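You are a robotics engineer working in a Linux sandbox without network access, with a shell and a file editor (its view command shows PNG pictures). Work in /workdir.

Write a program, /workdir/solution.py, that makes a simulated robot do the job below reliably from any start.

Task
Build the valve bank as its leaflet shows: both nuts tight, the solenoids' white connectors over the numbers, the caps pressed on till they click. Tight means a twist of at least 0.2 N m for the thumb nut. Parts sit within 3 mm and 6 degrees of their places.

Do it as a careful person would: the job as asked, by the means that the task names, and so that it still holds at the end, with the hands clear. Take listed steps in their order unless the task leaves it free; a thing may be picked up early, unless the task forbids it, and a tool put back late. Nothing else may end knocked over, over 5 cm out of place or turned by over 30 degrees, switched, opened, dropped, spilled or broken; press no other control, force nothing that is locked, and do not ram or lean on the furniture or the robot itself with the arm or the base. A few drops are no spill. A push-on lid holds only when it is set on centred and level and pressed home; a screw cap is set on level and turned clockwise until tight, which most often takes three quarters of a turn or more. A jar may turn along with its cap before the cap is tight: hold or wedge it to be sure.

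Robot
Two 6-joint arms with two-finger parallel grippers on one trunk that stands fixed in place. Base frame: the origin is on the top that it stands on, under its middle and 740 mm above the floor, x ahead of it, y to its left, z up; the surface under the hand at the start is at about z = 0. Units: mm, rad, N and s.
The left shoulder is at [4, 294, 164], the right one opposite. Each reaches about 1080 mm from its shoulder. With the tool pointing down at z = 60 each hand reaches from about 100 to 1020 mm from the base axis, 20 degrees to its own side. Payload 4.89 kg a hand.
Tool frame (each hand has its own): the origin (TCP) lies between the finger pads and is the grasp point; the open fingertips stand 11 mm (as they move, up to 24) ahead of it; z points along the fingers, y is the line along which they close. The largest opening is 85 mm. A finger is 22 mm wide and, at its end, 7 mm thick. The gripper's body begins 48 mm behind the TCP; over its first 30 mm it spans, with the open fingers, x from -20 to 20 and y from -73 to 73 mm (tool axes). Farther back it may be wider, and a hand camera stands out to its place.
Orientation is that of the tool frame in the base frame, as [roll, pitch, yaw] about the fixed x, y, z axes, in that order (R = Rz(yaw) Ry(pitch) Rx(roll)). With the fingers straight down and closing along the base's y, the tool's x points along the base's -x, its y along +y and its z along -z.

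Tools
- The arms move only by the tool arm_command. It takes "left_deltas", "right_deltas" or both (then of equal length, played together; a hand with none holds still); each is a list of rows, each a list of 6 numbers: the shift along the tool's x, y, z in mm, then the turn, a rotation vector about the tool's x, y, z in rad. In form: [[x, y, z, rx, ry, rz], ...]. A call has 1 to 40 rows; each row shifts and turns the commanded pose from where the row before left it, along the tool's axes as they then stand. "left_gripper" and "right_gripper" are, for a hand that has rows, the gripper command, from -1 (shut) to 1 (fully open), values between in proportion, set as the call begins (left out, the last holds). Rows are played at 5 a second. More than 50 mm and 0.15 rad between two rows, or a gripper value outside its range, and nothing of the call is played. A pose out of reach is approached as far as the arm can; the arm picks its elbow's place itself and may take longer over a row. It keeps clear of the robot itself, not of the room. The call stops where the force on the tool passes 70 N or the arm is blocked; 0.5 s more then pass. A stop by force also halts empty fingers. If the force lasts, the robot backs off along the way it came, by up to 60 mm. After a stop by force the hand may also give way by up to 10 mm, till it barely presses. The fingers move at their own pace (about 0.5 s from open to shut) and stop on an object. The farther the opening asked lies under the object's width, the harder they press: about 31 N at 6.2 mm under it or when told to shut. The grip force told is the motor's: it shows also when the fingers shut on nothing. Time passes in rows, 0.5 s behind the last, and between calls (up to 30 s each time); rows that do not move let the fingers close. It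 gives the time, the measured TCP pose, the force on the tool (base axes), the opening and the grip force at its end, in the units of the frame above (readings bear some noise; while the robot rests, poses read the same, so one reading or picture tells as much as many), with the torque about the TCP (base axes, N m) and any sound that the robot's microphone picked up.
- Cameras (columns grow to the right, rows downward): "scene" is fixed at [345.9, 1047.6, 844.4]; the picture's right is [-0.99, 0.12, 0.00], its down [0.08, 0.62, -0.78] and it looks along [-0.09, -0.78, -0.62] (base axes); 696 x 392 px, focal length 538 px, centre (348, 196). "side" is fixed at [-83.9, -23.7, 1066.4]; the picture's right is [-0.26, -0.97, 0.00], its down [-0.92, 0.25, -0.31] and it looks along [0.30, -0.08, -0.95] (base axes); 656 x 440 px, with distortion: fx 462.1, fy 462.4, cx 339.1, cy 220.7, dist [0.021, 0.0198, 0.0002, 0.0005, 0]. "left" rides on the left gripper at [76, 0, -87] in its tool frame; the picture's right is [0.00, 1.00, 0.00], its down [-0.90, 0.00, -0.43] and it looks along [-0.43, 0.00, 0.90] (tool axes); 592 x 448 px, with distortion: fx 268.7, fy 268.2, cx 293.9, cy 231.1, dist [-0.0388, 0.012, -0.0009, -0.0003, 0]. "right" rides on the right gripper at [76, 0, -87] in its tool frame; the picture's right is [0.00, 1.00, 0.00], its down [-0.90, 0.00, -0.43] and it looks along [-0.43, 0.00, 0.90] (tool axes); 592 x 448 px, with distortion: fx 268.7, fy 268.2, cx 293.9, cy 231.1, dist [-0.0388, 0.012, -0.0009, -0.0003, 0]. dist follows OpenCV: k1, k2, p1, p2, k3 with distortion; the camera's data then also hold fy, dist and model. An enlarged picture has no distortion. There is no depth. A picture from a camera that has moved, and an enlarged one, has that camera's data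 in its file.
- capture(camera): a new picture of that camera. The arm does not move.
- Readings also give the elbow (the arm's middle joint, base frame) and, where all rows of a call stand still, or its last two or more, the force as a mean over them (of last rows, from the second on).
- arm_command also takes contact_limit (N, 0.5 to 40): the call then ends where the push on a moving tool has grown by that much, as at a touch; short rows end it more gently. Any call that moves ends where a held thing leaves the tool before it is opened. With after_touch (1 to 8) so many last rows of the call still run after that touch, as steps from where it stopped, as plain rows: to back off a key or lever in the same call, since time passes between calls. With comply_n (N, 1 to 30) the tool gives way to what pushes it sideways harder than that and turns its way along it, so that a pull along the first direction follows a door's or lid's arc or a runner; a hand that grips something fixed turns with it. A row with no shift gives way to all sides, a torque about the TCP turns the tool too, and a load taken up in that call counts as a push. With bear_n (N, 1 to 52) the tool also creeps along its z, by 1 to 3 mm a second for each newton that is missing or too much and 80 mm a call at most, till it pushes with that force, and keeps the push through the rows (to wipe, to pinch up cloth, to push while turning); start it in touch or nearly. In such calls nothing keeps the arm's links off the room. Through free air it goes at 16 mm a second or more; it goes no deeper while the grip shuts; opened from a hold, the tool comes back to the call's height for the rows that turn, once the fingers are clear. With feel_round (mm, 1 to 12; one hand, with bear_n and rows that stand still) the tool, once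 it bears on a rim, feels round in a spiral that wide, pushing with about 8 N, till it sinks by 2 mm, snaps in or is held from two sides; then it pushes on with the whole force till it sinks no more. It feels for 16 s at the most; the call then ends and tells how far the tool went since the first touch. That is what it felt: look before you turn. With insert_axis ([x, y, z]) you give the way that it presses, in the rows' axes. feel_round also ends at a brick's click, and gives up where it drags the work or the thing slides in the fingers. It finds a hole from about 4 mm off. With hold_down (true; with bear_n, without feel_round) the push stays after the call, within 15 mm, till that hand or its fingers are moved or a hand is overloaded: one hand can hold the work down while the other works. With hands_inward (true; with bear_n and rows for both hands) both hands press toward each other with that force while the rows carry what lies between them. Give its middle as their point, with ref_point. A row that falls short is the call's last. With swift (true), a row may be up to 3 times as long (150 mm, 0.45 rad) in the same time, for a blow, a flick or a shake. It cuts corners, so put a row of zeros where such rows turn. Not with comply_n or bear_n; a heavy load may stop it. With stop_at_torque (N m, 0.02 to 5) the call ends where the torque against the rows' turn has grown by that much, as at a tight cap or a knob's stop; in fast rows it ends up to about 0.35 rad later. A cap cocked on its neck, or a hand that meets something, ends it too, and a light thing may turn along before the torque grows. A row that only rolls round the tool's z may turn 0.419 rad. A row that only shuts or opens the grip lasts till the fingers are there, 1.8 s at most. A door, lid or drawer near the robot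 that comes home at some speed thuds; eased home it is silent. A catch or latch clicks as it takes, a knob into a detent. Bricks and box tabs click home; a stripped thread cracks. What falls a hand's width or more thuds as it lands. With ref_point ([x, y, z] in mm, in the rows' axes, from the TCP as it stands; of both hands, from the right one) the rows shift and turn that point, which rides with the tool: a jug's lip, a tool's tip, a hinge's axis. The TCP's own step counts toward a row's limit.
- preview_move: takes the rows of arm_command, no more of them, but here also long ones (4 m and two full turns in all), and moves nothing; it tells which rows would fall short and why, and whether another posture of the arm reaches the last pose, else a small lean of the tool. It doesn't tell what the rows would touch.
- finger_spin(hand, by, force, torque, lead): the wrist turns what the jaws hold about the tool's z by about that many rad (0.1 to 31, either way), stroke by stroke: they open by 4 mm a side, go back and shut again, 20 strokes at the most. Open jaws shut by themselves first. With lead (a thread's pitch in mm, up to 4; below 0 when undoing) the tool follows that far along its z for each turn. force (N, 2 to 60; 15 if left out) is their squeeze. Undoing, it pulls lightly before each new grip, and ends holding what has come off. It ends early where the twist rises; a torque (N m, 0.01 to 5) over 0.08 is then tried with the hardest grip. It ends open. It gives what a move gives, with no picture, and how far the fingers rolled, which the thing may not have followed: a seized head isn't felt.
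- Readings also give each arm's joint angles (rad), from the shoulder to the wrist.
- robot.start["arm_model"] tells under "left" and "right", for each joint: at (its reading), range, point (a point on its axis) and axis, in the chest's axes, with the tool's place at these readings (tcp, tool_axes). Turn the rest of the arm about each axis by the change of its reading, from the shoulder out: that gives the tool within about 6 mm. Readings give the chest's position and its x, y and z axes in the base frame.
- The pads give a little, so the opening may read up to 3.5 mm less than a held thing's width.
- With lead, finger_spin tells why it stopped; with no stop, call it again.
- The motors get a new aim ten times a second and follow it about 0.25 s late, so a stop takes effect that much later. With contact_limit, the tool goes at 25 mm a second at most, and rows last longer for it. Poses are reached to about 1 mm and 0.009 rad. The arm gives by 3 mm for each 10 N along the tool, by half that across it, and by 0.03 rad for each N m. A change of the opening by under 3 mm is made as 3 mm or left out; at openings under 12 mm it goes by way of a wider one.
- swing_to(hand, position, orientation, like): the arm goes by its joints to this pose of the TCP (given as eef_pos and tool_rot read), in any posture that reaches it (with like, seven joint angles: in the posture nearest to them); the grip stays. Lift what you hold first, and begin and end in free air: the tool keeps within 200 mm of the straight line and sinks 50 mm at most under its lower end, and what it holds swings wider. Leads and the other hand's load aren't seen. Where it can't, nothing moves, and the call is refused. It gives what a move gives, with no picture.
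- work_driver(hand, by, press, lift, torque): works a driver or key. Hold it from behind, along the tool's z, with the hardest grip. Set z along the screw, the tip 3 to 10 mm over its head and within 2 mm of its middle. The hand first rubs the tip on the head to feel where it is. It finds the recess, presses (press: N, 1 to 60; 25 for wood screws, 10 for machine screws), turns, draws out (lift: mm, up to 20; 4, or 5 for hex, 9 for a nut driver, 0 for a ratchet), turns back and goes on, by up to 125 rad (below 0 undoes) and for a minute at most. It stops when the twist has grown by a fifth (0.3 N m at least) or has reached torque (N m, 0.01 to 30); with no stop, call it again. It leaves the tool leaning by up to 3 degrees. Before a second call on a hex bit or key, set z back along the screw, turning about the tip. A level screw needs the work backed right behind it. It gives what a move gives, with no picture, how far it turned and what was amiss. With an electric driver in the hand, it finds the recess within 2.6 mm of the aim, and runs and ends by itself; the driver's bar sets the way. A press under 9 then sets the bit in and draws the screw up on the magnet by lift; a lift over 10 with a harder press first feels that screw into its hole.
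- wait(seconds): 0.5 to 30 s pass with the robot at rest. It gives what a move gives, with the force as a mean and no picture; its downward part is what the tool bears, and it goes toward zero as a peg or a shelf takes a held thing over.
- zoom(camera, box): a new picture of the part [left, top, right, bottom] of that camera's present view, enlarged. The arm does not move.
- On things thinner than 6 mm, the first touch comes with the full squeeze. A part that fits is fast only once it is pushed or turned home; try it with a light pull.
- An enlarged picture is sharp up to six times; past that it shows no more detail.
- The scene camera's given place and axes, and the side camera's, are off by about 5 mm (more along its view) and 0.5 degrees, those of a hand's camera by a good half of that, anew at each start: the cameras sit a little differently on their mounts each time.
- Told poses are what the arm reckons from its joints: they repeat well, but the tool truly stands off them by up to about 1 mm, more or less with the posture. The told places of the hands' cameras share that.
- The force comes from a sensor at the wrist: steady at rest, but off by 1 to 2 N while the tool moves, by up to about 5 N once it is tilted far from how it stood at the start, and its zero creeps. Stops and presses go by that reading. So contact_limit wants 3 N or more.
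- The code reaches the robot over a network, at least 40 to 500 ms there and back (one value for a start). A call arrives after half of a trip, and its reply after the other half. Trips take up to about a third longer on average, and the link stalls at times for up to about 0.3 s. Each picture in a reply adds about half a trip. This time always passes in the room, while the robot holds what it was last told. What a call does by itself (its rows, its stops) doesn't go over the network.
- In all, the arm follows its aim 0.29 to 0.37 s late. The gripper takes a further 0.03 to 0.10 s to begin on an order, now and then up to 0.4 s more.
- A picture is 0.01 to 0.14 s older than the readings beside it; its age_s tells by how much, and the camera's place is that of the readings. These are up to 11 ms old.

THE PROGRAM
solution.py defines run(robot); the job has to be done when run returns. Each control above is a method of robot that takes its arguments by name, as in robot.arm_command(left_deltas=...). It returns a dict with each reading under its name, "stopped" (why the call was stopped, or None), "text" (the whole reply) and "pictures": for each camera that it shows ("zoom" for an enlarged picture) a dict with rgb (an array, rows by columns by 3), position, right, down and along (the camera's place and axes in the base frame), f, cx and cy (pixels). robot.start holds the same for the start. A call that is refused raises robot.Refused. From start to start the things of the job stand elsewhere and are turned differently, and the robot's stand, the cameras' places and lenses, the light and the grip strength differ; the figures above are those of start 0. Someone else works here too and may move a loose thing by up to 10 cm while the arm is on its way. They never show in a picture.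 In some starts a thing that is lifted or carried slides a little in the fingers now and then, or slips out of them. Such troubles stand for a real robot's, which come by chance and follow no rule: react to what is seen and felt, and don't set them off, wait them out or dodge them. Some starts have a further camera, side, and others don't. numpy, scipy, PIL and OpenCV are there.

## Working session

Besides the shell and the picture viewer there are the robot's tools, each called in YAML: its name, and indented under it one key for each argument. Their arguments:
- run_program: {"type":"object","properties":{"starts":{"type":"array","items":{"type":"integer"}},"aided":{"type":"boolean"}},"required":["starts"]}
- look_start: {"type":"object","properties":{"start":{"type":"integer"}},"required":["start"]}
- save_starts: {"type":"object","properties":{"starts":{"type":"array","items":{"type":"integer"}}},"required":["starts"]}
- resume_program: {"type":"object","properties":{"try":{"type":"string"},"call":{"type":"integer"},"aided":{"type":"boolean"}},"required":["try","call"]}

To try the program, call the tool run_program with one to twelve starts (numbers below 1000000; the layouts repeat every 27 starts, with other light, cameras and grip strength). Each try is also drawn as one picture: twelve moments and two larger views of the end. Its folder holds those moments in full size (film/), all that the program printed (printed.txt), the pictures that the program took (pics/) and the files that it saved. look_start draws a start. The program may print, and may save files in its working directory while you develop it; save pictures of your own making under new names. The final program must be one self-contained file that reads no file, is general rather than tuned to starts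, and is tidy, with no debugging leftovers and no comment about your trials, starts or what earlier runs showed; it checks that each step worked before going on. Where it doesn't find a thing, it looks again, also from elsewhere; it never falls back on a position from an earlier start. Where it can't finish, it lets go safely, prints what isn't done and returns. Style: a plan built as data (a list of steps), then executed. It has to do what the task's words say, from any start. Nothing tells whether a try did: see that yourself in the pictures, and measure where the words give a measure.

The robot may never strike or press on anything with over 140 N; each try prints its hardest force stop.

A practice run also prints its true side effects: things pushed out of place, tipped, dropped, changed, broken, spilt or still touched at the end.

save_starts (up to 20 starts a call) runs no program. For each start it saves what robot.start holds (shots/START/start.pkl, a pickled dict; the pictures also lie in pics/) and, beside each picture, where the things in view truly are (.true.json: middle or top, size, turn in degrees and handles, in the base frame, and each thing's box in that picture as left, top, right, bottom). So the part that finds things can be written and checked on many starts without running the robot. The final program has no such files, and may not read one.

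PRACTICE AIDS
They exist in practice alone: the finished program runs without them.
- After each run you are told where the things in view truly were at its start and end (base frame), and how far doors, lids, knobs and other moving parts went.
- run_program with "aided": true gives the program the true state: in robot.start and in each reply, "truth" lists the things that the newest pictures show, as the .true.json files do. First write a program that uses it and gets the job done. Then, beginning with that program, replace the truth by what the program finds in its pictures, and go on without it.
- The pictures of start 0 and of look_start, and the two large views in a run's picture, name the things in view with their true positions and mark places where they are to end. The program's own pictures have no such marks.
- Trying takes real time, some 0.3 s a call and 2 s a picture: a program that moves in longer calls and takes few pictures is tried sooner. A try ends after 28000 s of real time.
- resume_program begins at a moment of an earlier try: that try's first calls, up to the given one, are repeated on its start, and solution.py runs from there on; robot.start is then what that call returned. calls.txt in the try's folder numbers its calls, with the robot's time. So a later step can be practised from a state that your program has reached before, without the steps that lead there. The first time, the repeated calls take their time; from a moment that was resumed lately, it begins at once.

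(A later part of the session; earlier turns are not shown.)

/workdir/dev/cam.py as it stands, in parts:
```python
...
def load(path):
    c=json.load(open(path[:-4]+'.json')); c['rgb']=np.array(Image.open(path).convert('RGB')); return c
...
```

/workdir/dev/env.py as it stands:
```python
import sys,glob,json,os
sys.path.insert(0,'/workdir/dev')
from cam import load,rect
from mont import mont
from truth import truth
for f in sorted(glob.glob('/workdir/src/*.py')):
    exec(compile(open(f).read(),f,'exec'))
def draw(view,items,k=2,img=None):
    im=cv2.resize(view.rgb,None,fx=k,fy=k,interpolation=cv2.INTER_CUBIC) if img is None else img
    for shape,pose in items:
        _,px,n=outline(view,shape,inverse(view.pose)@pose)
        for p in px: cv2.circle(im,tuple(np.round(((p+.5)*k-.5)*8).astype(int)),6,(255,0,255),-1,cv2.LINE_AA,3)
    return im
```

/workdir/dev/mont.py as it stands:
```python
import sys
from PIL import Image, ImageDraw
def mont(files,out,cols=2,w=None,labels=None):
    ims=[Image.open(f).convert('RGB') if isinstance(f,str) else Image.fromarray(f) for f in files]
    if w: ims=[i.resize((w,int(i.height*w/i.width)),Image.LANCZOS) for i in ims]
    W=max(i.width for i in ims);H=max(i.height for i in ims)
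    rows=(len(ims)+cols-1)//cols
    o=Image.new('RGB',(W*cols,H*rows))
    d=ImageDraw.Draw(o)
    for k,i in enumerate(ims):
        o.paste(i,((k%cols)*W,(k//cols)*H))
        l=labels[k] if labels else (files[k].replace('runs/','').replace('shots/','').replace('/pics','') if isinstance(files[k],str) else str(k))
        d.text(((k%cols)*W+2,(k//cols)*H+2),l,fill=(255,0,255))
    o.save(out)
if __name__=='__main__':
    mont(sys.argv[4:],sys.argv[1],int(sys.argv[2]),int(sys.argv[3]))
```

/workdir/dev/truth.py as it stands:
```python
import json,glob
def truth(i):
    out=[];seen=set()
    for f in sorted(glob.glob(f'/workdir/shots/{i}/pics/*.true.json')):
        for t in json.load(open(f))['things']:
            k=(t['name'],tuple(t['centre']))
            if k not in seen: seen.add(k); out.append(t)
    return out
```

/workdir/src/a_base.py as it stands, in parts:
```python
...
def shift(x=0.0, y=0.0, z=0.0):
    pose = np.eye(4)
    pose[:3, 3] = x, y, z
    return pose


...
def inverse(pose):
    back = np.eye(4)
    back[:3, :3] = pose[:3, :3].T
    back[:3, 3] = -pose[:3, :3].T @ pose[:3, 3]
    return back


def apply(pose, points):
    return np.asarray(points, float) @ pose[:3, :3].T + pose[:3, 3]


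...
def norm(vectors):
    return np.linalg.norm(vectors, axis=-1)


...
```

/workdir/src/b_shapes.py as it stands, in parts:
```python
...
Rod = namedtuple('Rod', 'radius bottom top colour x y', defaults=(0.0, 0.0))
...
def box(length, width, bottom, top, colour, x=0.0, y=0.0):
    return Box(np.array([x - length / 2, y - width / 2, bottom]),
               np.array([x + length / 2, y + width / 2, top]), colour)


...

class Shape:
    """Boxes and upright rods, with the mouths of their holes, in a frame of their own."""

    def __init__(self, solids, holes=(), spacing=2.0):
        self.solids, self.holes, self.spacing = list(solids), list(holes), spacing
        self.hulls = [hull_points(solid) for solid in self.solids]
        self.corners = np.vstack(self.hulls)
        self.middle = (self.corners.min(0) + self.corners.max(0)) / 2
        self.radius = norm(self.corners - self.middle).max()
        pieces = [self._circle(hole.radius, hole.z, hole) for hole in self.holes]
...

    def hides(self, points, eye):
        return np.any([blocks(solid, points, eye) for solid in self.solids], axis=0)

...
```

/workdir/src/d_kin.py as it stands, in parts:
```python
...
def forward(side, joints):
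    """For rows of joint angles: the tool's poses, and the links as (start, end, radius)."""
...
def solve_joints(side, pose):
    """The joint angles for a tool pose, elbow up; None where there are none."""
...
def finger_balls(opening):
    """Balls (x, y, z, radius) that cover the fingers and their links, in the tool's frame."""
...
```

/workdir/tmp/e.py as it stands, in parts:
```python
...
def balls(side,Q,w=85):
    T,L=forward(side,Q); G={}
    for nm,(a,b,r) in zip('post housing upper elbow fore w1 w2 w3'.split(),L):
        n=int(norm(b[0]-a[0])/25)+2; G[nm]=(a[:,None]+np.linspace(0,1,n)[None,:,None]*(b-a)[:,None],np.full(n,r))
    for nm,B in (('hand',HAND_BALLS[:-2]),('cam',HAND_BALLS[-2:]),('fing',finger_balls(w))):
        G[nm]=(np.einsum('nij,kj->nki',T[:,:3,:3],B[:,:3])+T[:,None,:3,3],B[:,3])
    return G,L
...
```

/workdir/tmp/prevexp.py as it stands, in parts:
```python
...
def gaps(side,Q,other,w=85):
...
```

```bash
cd /workdir; cat > tmp/an2.py <<'EOF'
exec(open('/workdir/tmp/prevexp.py').read())
out,other=pickle.load(open('runs/010_start0/prev.pkl','rb'))
import re,collections
print(collections.Counter(re.sub(r'[\d.]+','#',t)[:230] for p,t,s in out).most_common(12))
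print([t for p,t,s in out[:6]])
EOF
python3 tmp/an2.py
```

```text
[('every row is in reach', 41), ("right hand would fall short: row #, #, #, #, #, #, #, #, #, #, #, #, #, #, # (row #: the arm would meet the robot's body; short by # mm and # rad; no clear posture reaches the last pose from here; it does with the tool turned by [", 15), ("right hand would fall short: row #, #, #, #, #, #, #, #, #, #, #, #, #, #, #, # (row #: the arm would meet the robot's body; short by # mm and # rad; no clear posture reaches the last pose from here; it does with the tool turned b", 13), ("right hand would fall short: row #, #, #, #, #, # (row #: the arm would meet the robot's body; short by # mm and # rad; no clear posture reaches the last pose from here)", 9), ("right hand would fall short: row #, #, #, #, #, #, #, #, #, # (row #: the arm would meet the robot's body; short by # mm and # rad; no clear posture reaches the last pose from here; it does with the tool turned by [-#, #, #] rad a", 8), ("right hand would fall short: row #, #, #, #, #, #, # (row #: the arm would meet the robot's body; short by # mm and # rad; no clear posture reaches the last pose from here)", 7), ("right hand would fall short: row #, #, #, #, #, #, #, #, #, #, #, #, #, # (row #: the arm would meet the robot's body; short by # mm and # rad; no clear posture reaches the last pose from here; it does with the tool turned by [-#,", 7), ("right hand would fall short: row #, #, #, #, #, #, #, # (row #: the arm would meet the robot's body; short by # mm and # rad; no clear posture reaches the last pose from here; it does with the tool turned by [#, #, #] rad about th", 7), ('right hand would fall short: row #, #, #, # (row #: the arm would meet the other arm; short by # mm and # rad; no clear posture reaches the last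 pose from here; it does with the tool turned by [#, #, #] rad about the base axes)', 6), ("right hand would fall short: row #, #, #, #, #, #, #, #, # (row #: the arm would meet the robot's body; short by # mm and # rad; no clear posture reaches the last pose from here; it does with the tool turned by [-#, #, #] rad abou", 6), ('right hand would fall short: row #, #, #, #, #, # (row #: the arm would meet the other arm; short by # mm and # rad; no clear posture reaches the last pose from here; it does with the tool turned by [#, #, #] rad about the base ax', 6), ("right hand would fall short: row #, #, #, #, # (row #: the arm would meet the robot's body; short by # mm and # rad; no clear posture reaches the last pose from here)", 6)]
["right hand would fall short: row 24, 25, 26, 27, 28, 29, 30, 31, 32, 33, 34, 35, 36, 37, 38 (row 24: the arm would meet the robot's body; short by 4.0 mm and 0.0 rad; no clear posture reaches the last pose from here; it does with the tool turned by [0.244, 0.105, 0.0] rad about the base axes)", "right hand would fall short: row 24, 25, 26, 27, 28, 29, 30, 31, 32, 33, 34, 35, 36, 37, 38 (row 24: the arm would meet the robot's body; short by 3.0 mm and 0.0 rad; no clear posture reaches the last pose from here; it does with the tool turned by [0.035, -0.262, 0.0] rad about the base axes)", "right hand would fall short: row 29, 30, 31, 32, 33, 34, 35, 36, 37, 38 (row 29: the arm would meet the robot's body; short by 5.0 mm and 0.0 rad; no clear posture reaches the last pose from here; it does with the tool turned by [-0.105, 0.227, 0.07] rad about the base axes)", "right hand would fall short: row 32, 33, 34, 35, 36, 37, 38 (row 32: the arm would meet the robot's body; short by 4.0 mm and 0.0 rad; no clear posture reaches the last pose from here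)", 'right hand would fall short: row 35, 36, 37, 38 (row 35: the arm would meet the other arm; short by 7.0 mm and 0.0 rad; no clear posture reaches the last pose from here; it does with the tool turned by [0.035, 0.244, -0.07] rad about the base axes)', 'right hand would fall short: row 35, 36, 37, 38 (row 35: the arm would meet the other arm; short by 7.0 mm and 0.0 rad; no clear posture reaches the last pose from here; it does with the tool turned by [0.209, 0.07, 0.122] rad about the base axes)']
```

```bash
cd /workdir; cat > tmp/an2.py <<'EOF'
exec(open('/workdir/tmp/prevexp.py').read())
out,other=pickle.load(open('runs/010_start0/prev.pkl','rb'))
import re,collections
rec=[]
for p,t,s in out:
    m=re.search(r'\(row (\d+): ([^;]*);',t)
    g=gaps(-1,p,other,45)
    if m: i=int(m[1]); why=m[2]
    else: i=len(p); why='ok'
    rec.append((g,i,why,p))
print(collections.Counter(r[2] for r in rec))
keys=list(rec[0][0])
# min gap seen over good rows for each pair
good={k:np.array([r[0][k][:r[1]].min() for r in rec]) for k in keys}
fail=[(r,{k:r[0][k][r[1]] for k in keys}) for r in rec if r[2]!='ok']
cnt=collections.defaultdict(list)
lo={k:good[k].min() for k in keys}
for r,g in fail:
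    # the most likely pair: smallest gap above its own lowest good
    k=min(keys,key=lambda k:g[k]-min(lo[k],40))
    cnt[k].append((round(g[k]),r[2][19:]))
for k in keys:
    if lo[k]<60 or cnt[k]:
        print(k,'good lowest',np.sort(good[k])[:6].round(),'fails',len(cnt[k]),sorted([c[0] for c in cnt[k]]), set(c[1] for c in cnt[k]))
EOF
python3 tmp/an2.py
```

```text
Counter({"the arm would meet the robot's body": 200, 'the arm would meet the other arm': 89, 'ok': 41})
('upper', 'pole') good lowest [20. 22. 23. 24. 25. 25.] fails 3 [34, 36, 38] {"the robot's body"}
('elbow', 'pole') good lowest [-1. -1. -1. -0. -0. -0.] fails 10 [0, 3, 3, 4, 6, 9, 9, 16, 18, 21] {"the robot's body"}
('fore', 'pole') good lowest [25. 33. 36. 41. 45. 45.] fails 5 [25, 30, 38, 39, 41] {"the robot's body"}
('w1', 'foot') good lowest [ 47.  79. 120. 125. 138. 139.] fails 0 [] set()
('w1', 'pole') good lowest [-8. -6. -5. -3.  1.  2.] fails 2 [-11, -9] {"the robot's body"}
('w1', 'post') good lowest [17. 43. 47. 48. 51. 53.] fails 0 [] set()
('w1', 'housing') good lowest [36. 61. 64. 66. 69. 70.] fails 0 [] set()
('w1', 'upper') good lowest [35. 58. 62. 63. 66. 67.] fails 0 [] set()
('w2', 'foot') good lowest [ 40.  76. 110. 121. 132. 134.] fails 0 [] set()
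('w2', 'pole') good lowest [-9. -9. -7. -7. -6. -5.] fails 7 [-12, -10, -8, -7, -6, 3, 6] {"the robot's body"}
('w2', 'opost') good lowest [15. 17. 20. 32. 50. 54.] fails 1 [10] {'the other arm'}
('w2', 'ohousing') good lowest [50. 51. 59. 70. 76. 85.] fails 0 [] set()
('w2', 'housing') good lowest [35. 60. 62. 63. 67. 68.] fails 0 [] set()
('w2', 'upper') good lowest [30. 53. 56. 56. 60. 61.] fails 0 [] set()
('w3', 'foot') good lowest [41. 48. 60. 60. 64. 66.] fails 1 [45] {"the robot's body"}
('w3', 'pole') good lowest [-8. -6. -6. -3. -2.  1.] fails 2 [-11, -9] {"the robot's body"}
('w3', 'opost') good lowest [10. 10. 12. 14. 15. 16.] fails 7 [5, 9, 12, 12, 13, 13, 16] {'the other arm'}
('w3', 'ohousing') good lowest [46. 50. 51. 52. 55. 58.] fails 0 [] set()
('w3', 'housing') good lowest [22. 36. 47. 47. 48. 51.] fails 0 [] set()
('w3', 'upper') good lowest [33. 46. 57. 60. 61. 61.] fails 0 [] set()
('hand', 'foot') good lowest [10. 21. 22. 23. 25. 30.] fails 5 [7, 17, 19, 22, 30] {"the robot's body"}
('hand', 'pole') good lowest [-6. -6. -3. -1.  7. 13.] fails 2 [-9, -4] {"the robot's body"}
('hand', 'opost') good lowest [3. 3. 5. 7. 8. 9.] fails 6 [0, 1, 3, 11, 11, 22] {'the other arm', "the robot's body"}
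('hand', 'ohousing') good lowest [37. 39. 42. 42. 42. 43.] fails 6 [34, 37, 40, 40, 40, 44] {'the other arm'}
('hand', 'post') good lowest [49. 52. 53. 54. 54. 55.] fails 1 [61] {"the robot's body"}
('hand', 'housing') good lowest [15. 21. 24. 25. 25. 26.] fails 9 [22, 23, 24, 25, 26, 26, 27, 31, 40] {"the robot's body"}
('hand', 'upper') good lowest [25. 31. 36. 36. 36. 37.] fails 1 [35] {"the robot's body"}
('hand', 'fore') good lowest [59. 67. 73. 79. 80. 82.] fails 0 [] set()
('cam', 'foot') good lowest [15. 27. 29. 50. 51. 54.] fails 1 [11] {"the robot's body"}
('cam', 'pole') good lowest [-14. -11. -10.  -7.  -7.  -7.] fails 10 [-16, -14, -13, -10, -10, -10, -9, -8, -8, -5] {"the robot's body"}
('cam', 'opost') good lowest [-1. -0.  1.  2.  2.  3.] fails 19 [-1, -1, 1, 1, 3, 3, 4, 4, 5, 5, 5, 6, 6, 6, 11, 11, 11, 12, 13] {'the other arm', "the robot's body"}
('cam', 'ohousing') good lowest [29. 30. 33. 36. 40. 40.] fails 5 [27, 28, 31, 38, 40] {'the other arm'}
('cam', 'post') good lowest [25. 25. 25. 26. 30. 30.] fails 11 [24, 29, 31, 36, 39, 42, 46, 48, 51, 52, 52] {"the robot's body"}
('cam', 'housing') good lowest [-2. -2. -1. -1. -1. -1.] fails 19 [6, 8, 11, 11, 12, 13, 13, 14, 15, 15, 15, 16, 16, 17, 17, 17, 17, 18, 22] {"the robot's body"}
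('cam', 'upper') good lowest [ 9. 10. 10. 10. 10. 10.] fails 4 [25, 26, 26, 29] {"the robot's body"}
('cam', 'fore') good lowest [58. 59. 60. 60. 62. 66.] fails 0 [] set()
('fing', 'foot') good lowest [-21. -20. -10.  -9.  -8.  -7.] fails 5 [-12, -12, -9, -8, -6] {"the robot's body"}
('fing', 'pole') good lowest [-8. -4. -4. -3. -3. -3.] fails 20 [-11, -7, -6, -6, -6, -6, -5, -5, -4, -4, -4, -3, -3, -2, -2, -1, -1, 0, 2, 3] {"the robot's body"}
('fing', 'opost') good lowest [6. 8. 9. 9. 9. 9.] fails 54 [5, 6, 6, 6, 7, 7, 7, 7, 8, 8, 9, 9, 10, 10, 10, 11, 11, 11, 12, 12, 12, 13, 13, 13, 13, 14, 14, 14, 14, 15, 15, 16, 16, 17, 17, 18, 18, 18, 18, 18, 19, 19, 20, 20, 20, 21, 22, 23, 24, 26, 26, 30, 31, 42] {'the other arm', "the robot's body"}
('fing', 'ohousing') good lowest [34. 38. 38. 39. 43. 44.] fails 4 [32, 36, 36, 38] {'the other arm'}
('fing', 'post') good lowest [23. 30. 30. 31. 33. 33.] fails 7 [21, 28, 29, 29, 32, 32, 36] {"the robot's body"}
('fing', 'housing') good lowest [-2. -1. -1. -1. -1. -1.] fails 48 [10, 10, 12, 12, 13, 14, 15, 15, 16, 16, 16, 17, 17, 17, 18, 18, 19, 19, 19, 20, 20, 21, 22, 22, 23, 23, 23, 24, 25, 25, 25, 25, 25, 25, 25, 25, 26, 26, 26, 26, 26, 26, 27, 27, 27, 28, 28, 28] {"the robot's body"}
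('fing', 'upper') good lowest [ 9.  9. 10. 11. 12. 12.] fails 14 [33, 35, 37, 38, 38, 38, 39, 39, 39, 40, 40, 40, 41, 41] {"the robot's body"}
```

```bash
cd /workdir
python3 dev/mont.py tmp/a.png 4 440 $(for i in 1 2 3 5 8 10 13 21; do ls shots/$i/pics/*left.png shots/$i/pics/*right.png; done)
```

```text
(no output)
```

View /workdir/tmp/a.png

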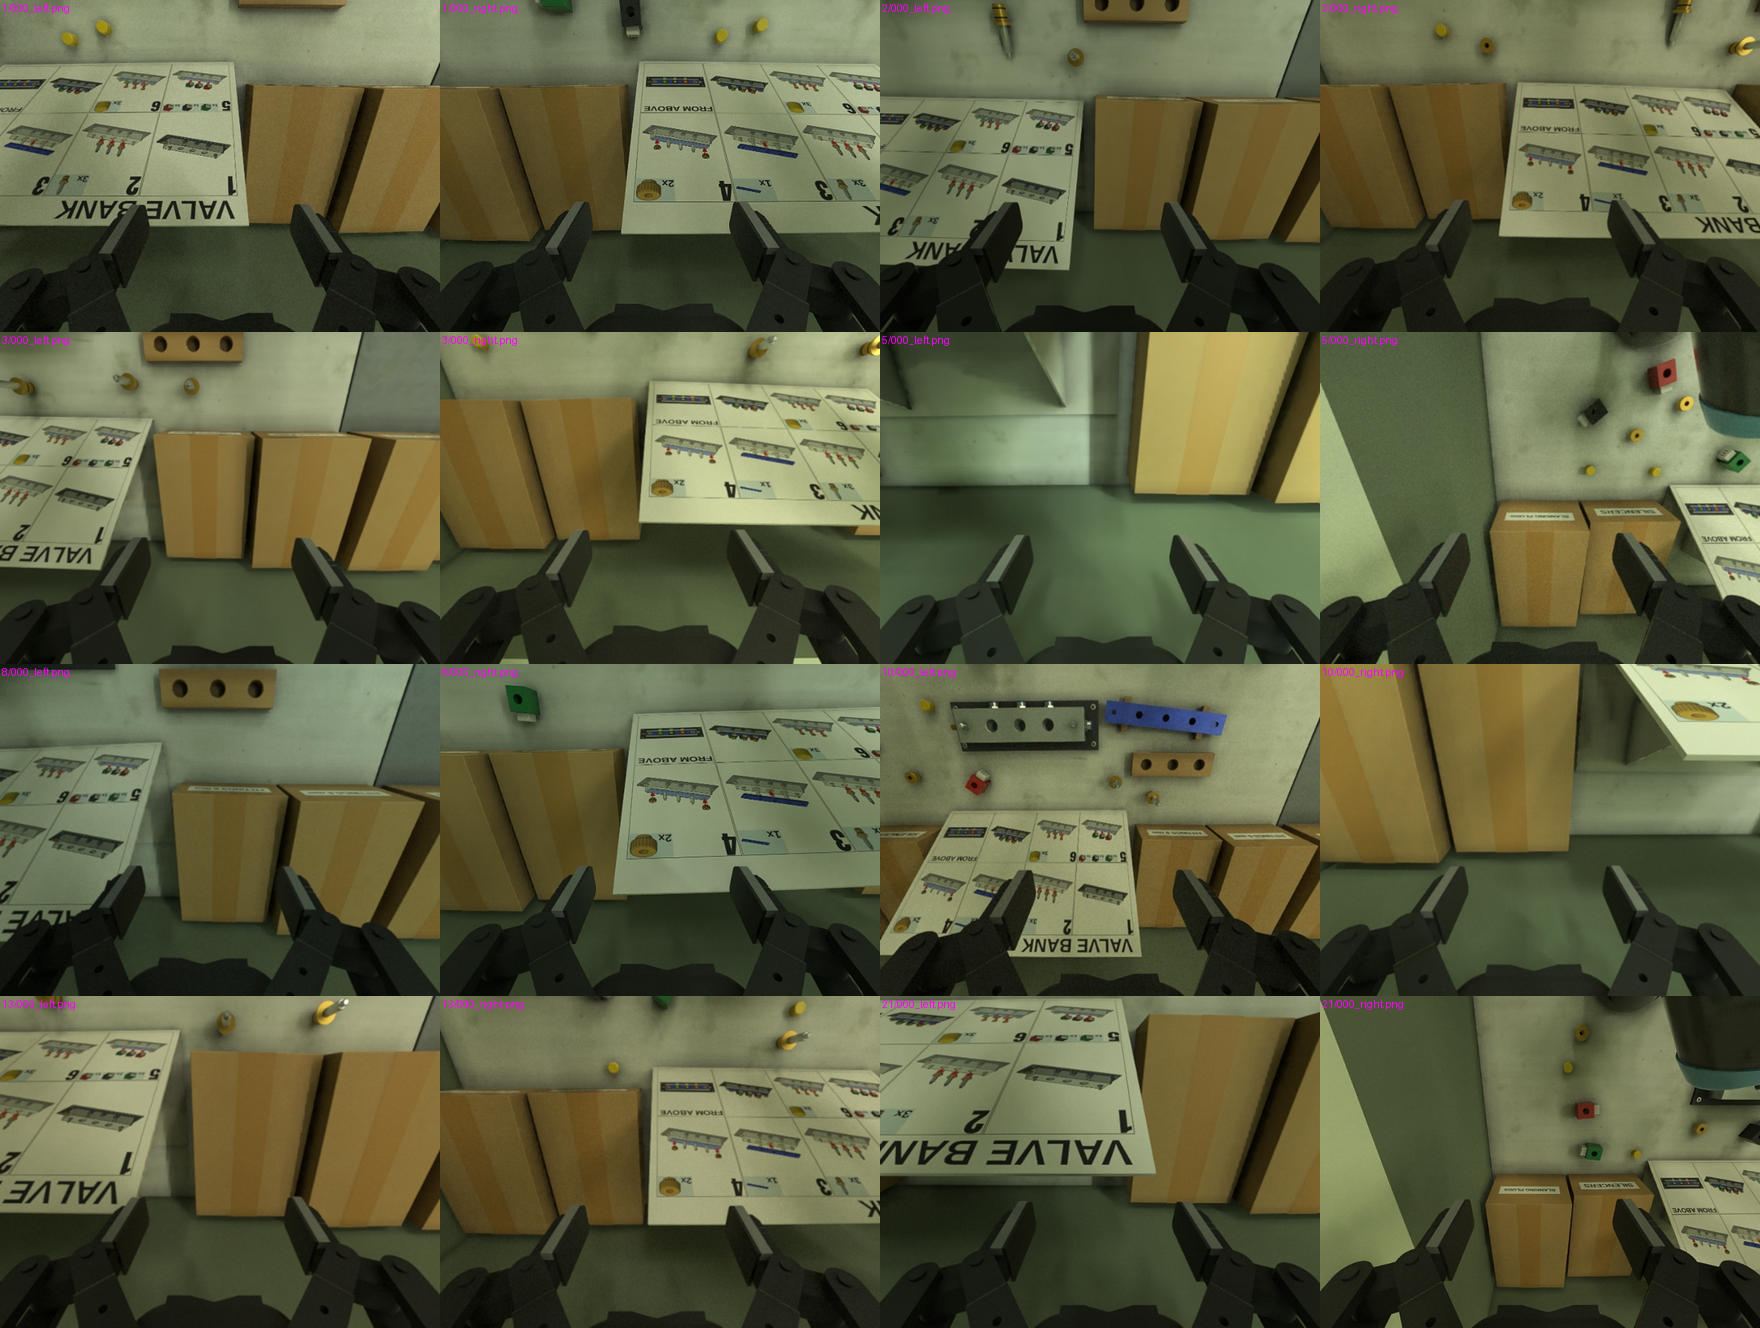

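```bash
cd /workdir; cat runs/009_start0/printed.txt | cut -c1-260 | head -40; tail -30 runs/009_start0/calls.txt | cut -c1-200; ls runs/009_start0 runs/009_start0/pics
```

```text
at grasp [200.7, 260.1, 120.1] err [ 0.7  0.  84.6][0.    0.005 0.002] F [0.4, 0.1, 0.2] T [-0.01, 0.04, 0.0] w 51.7 0.1   t 101.6
  grip [200.7, 260.1, 120.1]  F [0.3, -0.1, 0.1] T [0.02, 0.04, 0.0] w 0.0 24.7   t 103.0
above [203.9, -50.9, 124.0] err [-0.3  0.8 -0.5][-0.004  0.    -0.   ] F [0.5, -0.1, -0.2] T [0.0, 0.05, 0.01] w 0.0 24.9   t 108.2
   settle [204.0, -51.7, 124.1] err [-0.2  0.  -0.4][-0.004  0.    -0.   ] F [0.7, 0.1, -0.4] T [-0.01, 0.09, -0.01] w 0.0 25.3   t 109.4
down [203.8, -51.6, 123.1] err [-0.4  0.1 55.6][-0.004  0.    -0.   ] F [0.6, 0.0, 0.3] T [-0.02, 0.09, 0.0] w 0.0 24.5 stopped in row 3 (left hand): the force on the tool changed by as much as was asked; the c  t 111.1
feel [204.1, -51.8, 123.0] err [-0.1 -0.1 52.5][-0.001 -0.     0.017] F [-1.4, 0.4, 7.2] T [-0.03, 0.07, 0.01] w 0.0 20.9  {'the left tool went since the first touch': [0.3, -0.1, 0.0]} t 128.6
down [204.0, -51.7, 123.1] err [-0.2  0.  55.6][0.006 0.    0.008] F [-0.2, 1.3, 4.0] T [0.0, 0.05, 0.0] w 0.0 24.4 stopped in row 3 (left hand): the force on the tool changed by as much as was asked; the c  t 129.9
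feel [204.9, -49.3, 123.4] err [ 0.7  2.4 52.9][ 0.006 -0.002  0.002] F [-0.2, -2.1, 7.3] T [-0.05, 0.05, -0.01] w 0.0 25.1  {'the left tool went since the first touch': [0.7, 2.1, 0.5]} t 147.5
down [205.0, -48.9, 123.0] err [ 0.8  2.8 55.5][ 0.006 -0.002  0.002] F [0.4, -0.5, 0.7] T [0.06, 0.09, -0.02] w 0.0 24.8 stopped in row 3 (left hand): the force on the tool changed by as much as was asked; the c  t 148.8
feel [204.1, -47.2, 123.3] err [-0.1  4.5 52.8][ 0.004 -0.005  0.021] F [1.0, -2.8, 7.6] T [-0.01, 0.04, 0.02] w 0.0 24.9  {'the left tool went since the first touch': [-0.9, 1.5, 0.4]} t 166.2
  grip [204.0, -46.9, 122.8]  F [0.2, -0.5, -0.1] T [0.07, 0.02, -0.01] w 50.3 0.0   t 168.4
Traceback (most recent call last):
  File "solution.py", line 16, in run
    z=a.pick((229.0,-244.5),6.5,24,0,up=150)
  File "<string>", line 44, in pick
  File "<string>", line 34, in settle
  File "<string>", line 18, in send
Refused: row 1 steps farther than a row can; nothing moved
58 81.1 s arm_command
59 82.1 s arm_command
60 83.2 s arm_command
61 83.4 s zoom
62 92.7 s arm_command
63 92.9 s zoom
64 94.3 s arm_command
65 95.9 s arm_command
66 97.0 s arm_command
67 99.2 s arm_command
68 100.5 s arm_command
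69 101.6 s arm_command
70 103.0 s arm_command
71 104.2 s arm_command
72 104.6 s capture
73 107.0 s arm_command
74 108.2 s arm_command
75 109.4 s arm_command
76 109.7 s capture
77 111.1 s arm_command
78 128.6 s arm_command
79 129.9 s arm_command
80 147.5 s arm_command
81 148.8 s arm_command
82 166.2 s arm_command
83 166.5 s capture
84 168.4 s arm_command
85 169.7 s arm_command
86 171.5 s arm_command
87 172.5 s arm_command
runs/009_start0:
calls.txt
film
film.png
pics
printed.txt
solution.py

runs/009_start0/pics:
089_left.json
089_left.png
094_left.json
094_left.png
105_left.json
105_left.png
```

```bash
cd /workdir; python3 dev/mont.py tmp/a.png 3 592 runs/007_start0/pics/0{04,24,25,27,28,37,41,47,35}_zoom.png
```

```text
(no output)
```

View /workdir/tmp/a.png

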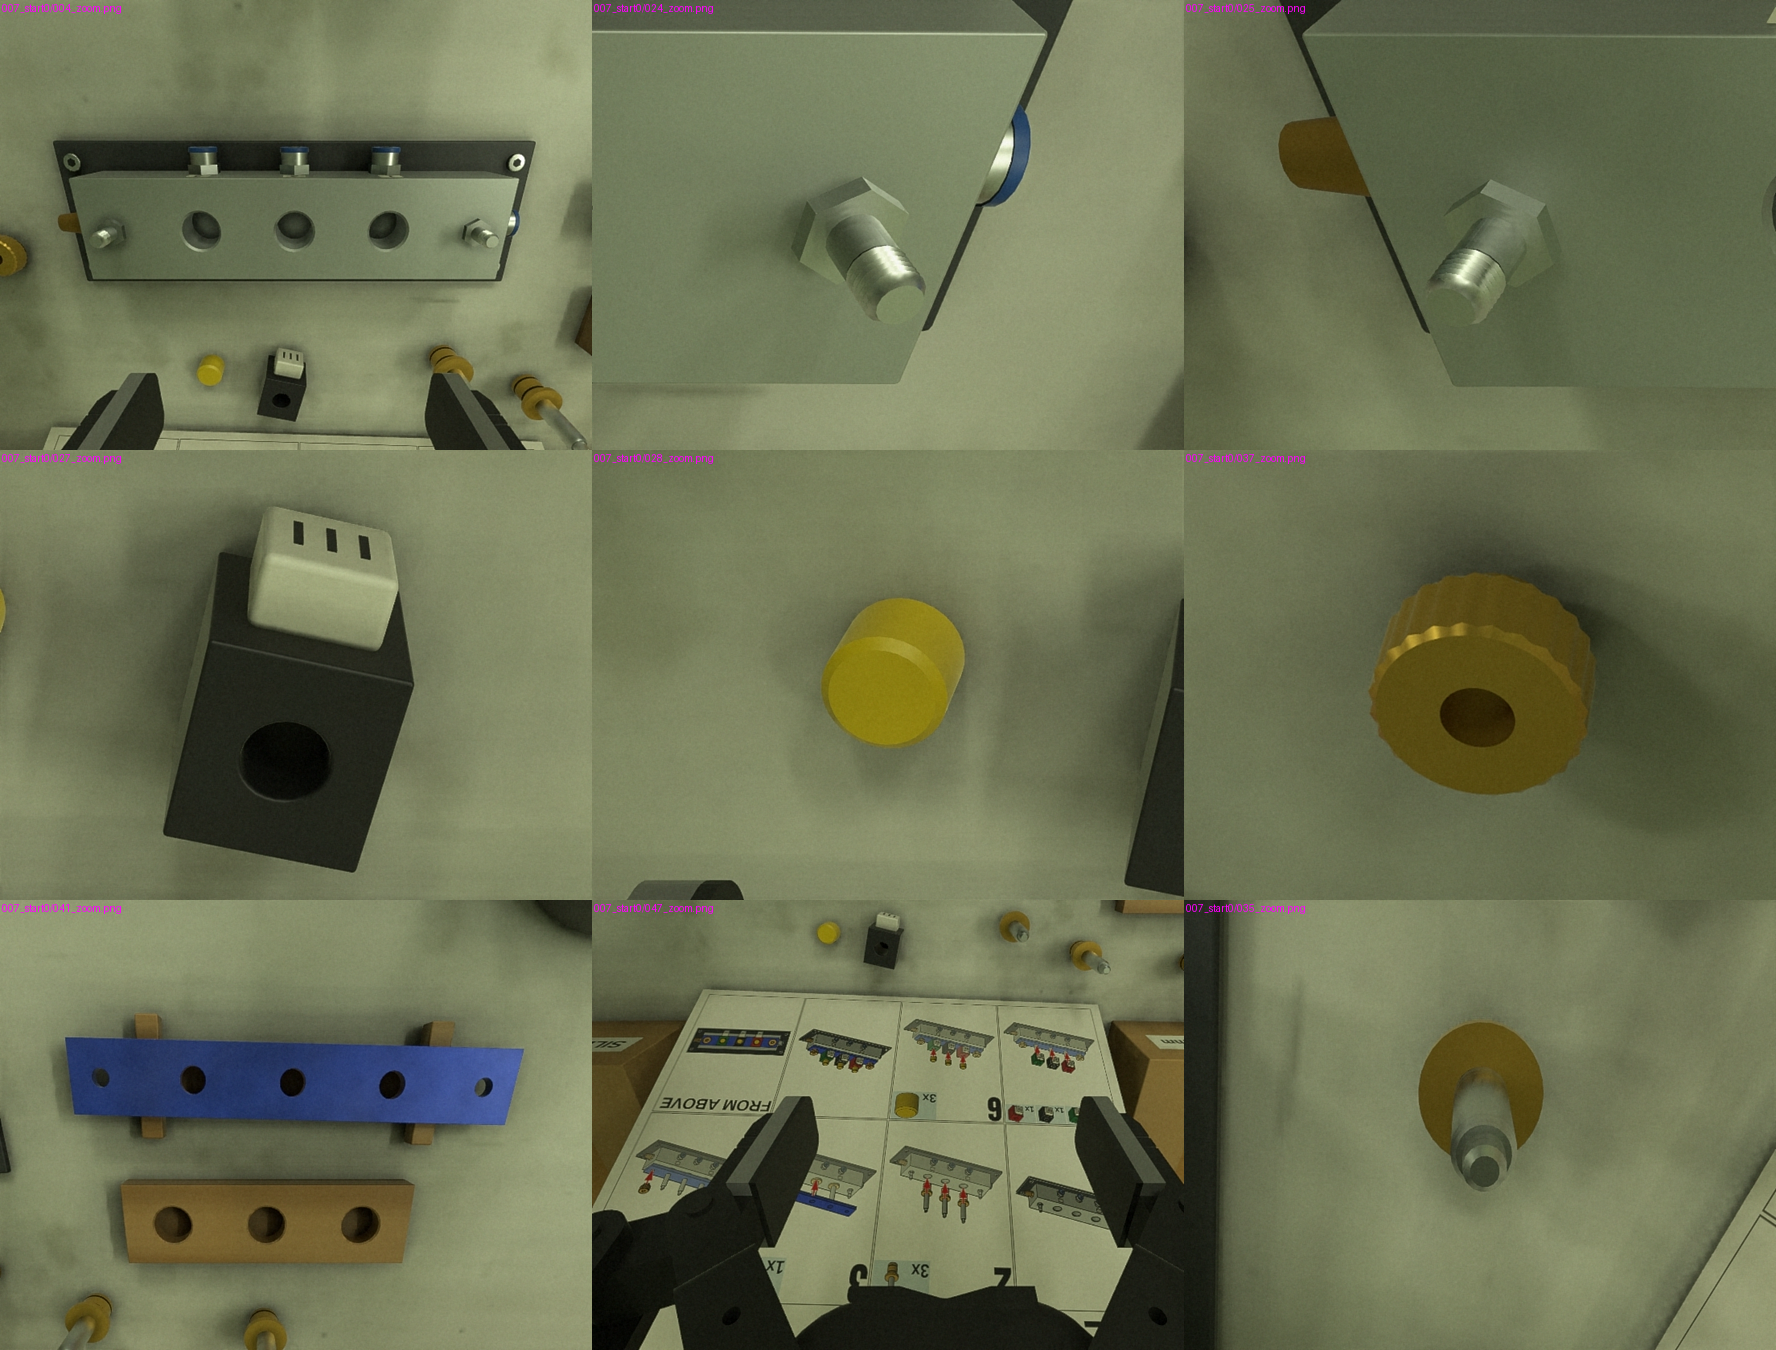

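```bash
cd /workdir; python3 - <<'EOF'
s=open('src/b_shapes.py').read()
s=s.replace('''class Shape:
''','''def solid_gap(solid, points):
    """How far the points lie outside the solid; below zero inside it."""
    if isinstance(solid, Box):
        over = np.maximum(solid.low - points, points - solid.high)
    else:
        z = points[..., 2]
        over = np.stack([norm(points[..., :2] - [solid.x, solid.y]) - solid.radius,
                         np.maximum(solid.bottom - z, z - solid.top)], -1)
    return norm(np.maximum(over, 0)) + np.minimum(over.max(-1), 0)


class Shape:
''')
s=s.replace('''    def hides(self''','''    def gap(self, points):
        return np.min([solid_gap(solid, points) for solid in self.solids], axis=0)

    def hides(self''')
open('src/b_shapes.py','w').write(s)
EOF
cat > src/e_room.py <<'EOF'


# ---------------------------------------------------------------- clearance and routes

MAST_POLE = (np.array([[0.0, 0.0, 106.0]]), np.array([[-165.0, 0.0, 850.0]]), 20)
MAST_FOOT = Shape([Rod(55, 0, 40, 'black'), Rod(45, 40, 90, 'black'),
                   box(185, 50, 90, 106, 'black', x=-17.5)])
PARKED = np.array([1.75, -0.1, 0.4, 0.3, PI / 2, 0.0])
WORK_AHEAD, WORK_ASIDE = 700.0, 770.0
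# The distances (mm) that the robot's controller keeps between its own links.
OWN_MARGINS, OTHER_POST_MARGIN, OTHER_ARM_MARGIN = (42, 30, 42), 18, 45
POLE_MARGINS = {'arm': 24, 'wrist': 10, 'hand': 10, 'fingers': 10, 'load': 10}


def capsule_gap(points, capsule):
    start, end, radius = capsule
    start, span = start[:, None], (end - start)[:, None]
    share = np.clip(((points - start) * span).sum(-1) / (span * span).sum(-1), 0, 1)
    return norm(points - start - share[..., None] * span) - radius


def capsule_balls(capsules):
    centres, radii = [], []
    for start, end, radius in capsules:
        share = np.linspace(0, 1, int(norm(end[0] - start[0]) / 30) + 2)
        centres.append(start[:, None] + share[None, :, None] * (end - start)[:, None])
        radii.append(np.full(len(share), radius))
    return np.hstack(centres), np.concatenate(radii)


def riding_balls(poses, balls):
    return balls[:, :3] @ poses[:, :3, :3].transpose(0, 2, 1) + poses[:, None, :3, 3], balls[:, 3]


def arm_capsules(side, joints):
    """An arm at rest as capsules, the last one round its whole hand."""
    poses, links = forward(side, joints)
    tool, along = poses[:, :3, 3], poses[:, :3, 2]
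    return links + [(tool - 100 * along, tool - 60 * along, 100)]


@dataclass
class Room:
    """What one arm has to keep clear of while it carries `load` (points, tool frame)."""
    side: int
    other: np.ndarray
    things: list
    opening: float
    load: np.ndarray = None
    floor: float = 0.0
    finger_margin: float = 1.5
    body_margin: float = 7.0

    def clearance(self, joints):
        """For rows of joint angles, the room (mm) that is left beyond all margins."""
        poses, links = forward(self.side, joints)
        groups = {'arm': capsule_balls(links[2:5]), 'wrist': capsule_balls(links[5:]),
                  'hand': riding_balls(poses, HAND_BALLS),
                  'fingers': riding_balls(poses, finger_balls(self.opening))}
        if self.load is not None:
            groups['load'] = riding_balls(poses, np.c_[self.load, np.zeros(len(self.load))])
        post, *others = arm_capsules(-self.side, self.other)
        gaps = []
        for name, (centres, radii) in groups.items():
            guards = [(post, OTHER_POST_MARGIN), (MAST_POLE, POLE_MARGINS[name])]
            guards += [(capsule, OTHER_ARM_MARGIN) for capsule in others]
            guards += zip(links, OWN_MARGINS) if name != 'arm' else []
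            margin = self.finger_margin if name in ('fingers', 'load') else self.body_margin
            each = [capsule_gap(centres, capsule) - kept for capsule, kept in guards]
            each += [WORK_AHEAD - centres[..., 0], WORK_ASIDE - np.abs(centres[..., 1]),
                     centres[..., 2] - max(self.floor, 0 if name in ('fingers', 'load') else margin)]
            for shape, pose in self.things + [(MAST_FOOT, np.eye(4))]:
                near = norm(centres - apply(pose, shape.middle)) - radii < shape.radius + 40
                if near.any():
                    gap = np.full(near.shape, np.inf)
                    gap[near] = shape.gap(apply(inverse(pose), centres[near])) - margin
                    each.append(gap)
            gaps.append((np.min(each, axis=0) - radii).min(1))
        return np.min(gaps, axis=0)

    def rate(self, poses):
        """For each tool pose its clearance; far below zero if it is out of reach."""
        solved = [solve_joints(self.side, pose) for pose in poses]
        reached = np.array([joints is not None for joints in solved])
        rates = np.full(len(solved), -1e3)
        if reached.any():
            rates[reached] = self.clearance([joints for joints in solved if joints is not None])
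        return rates

    def routes(self, start, goal):
        """Yields clear routes, each a list of joint angles, the plainest first."""
        least = min(0.0, self.clearance([start, goal]).min() - 2)

        def is_clear(a, b):
            path = np.linspace(a, b, int(np.abs(b - a).max() / 0.03) + 2)
            return self.clearance(path[::6]).min() >= least and self.clearance(path).min() >= least

        def raised(joints, height):
            return solve_joints(self.side, shift(z=height) @ forward(self.side, joints)[0][0])

        def detours():
            yield []
            for height in (30, 80, 160, 280):
                yield [raised((start + goal) / 2, height)]
                yield [raised(start, height), raised(goal, height)]
            chance = np.random.default_rng(0)
            for attempt in range(300):
                vias = np.linspace(start, goal, 3 + attempt % 2)[1:-1]
                stray = chance.normal(size=vias.shape) * [0.4, 0.4, 0.5, 0, 0, 0.6]
                stray[:, 3] = stray[:, 1] + stray[:, 2]
                yield list(np.clip(vias + stray, JOINT_LOW, JOINT_HIGH))

        for vias in detours():
            route = [start, *vias, goal]
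            if all(via is not None for via in vias) and all(map(is_clear, route, route[1:])):
                yield route
EOF
cat > tmp/an3.py <<'EOF'
exec(open('/workdir/dev/env.py').read())
import pickle,re,time
out,other=pickle.load(open('runs/010_start0/prev.pkl','rb'))
R=Room(-1,other,[],45); v=[];t0=time.time()
for p,t,s in out:
    m=re.search(r'\(row (\d+): ([^;]*);',t)
    c=R.clearance(p)
    if m: v.append(c[:int(m[1])+1].min())
print(time.time()-t0,np.percentile(v,[0,5,25,50,75,90,95,99,100]).round(1))
EOF
python3 tmp/an3.py
```

```text
1.5320334434509277 [-27.6 -21.3 -15.6 -10.8  -5.1  -1.8   1.4   8.4  24. ]
```

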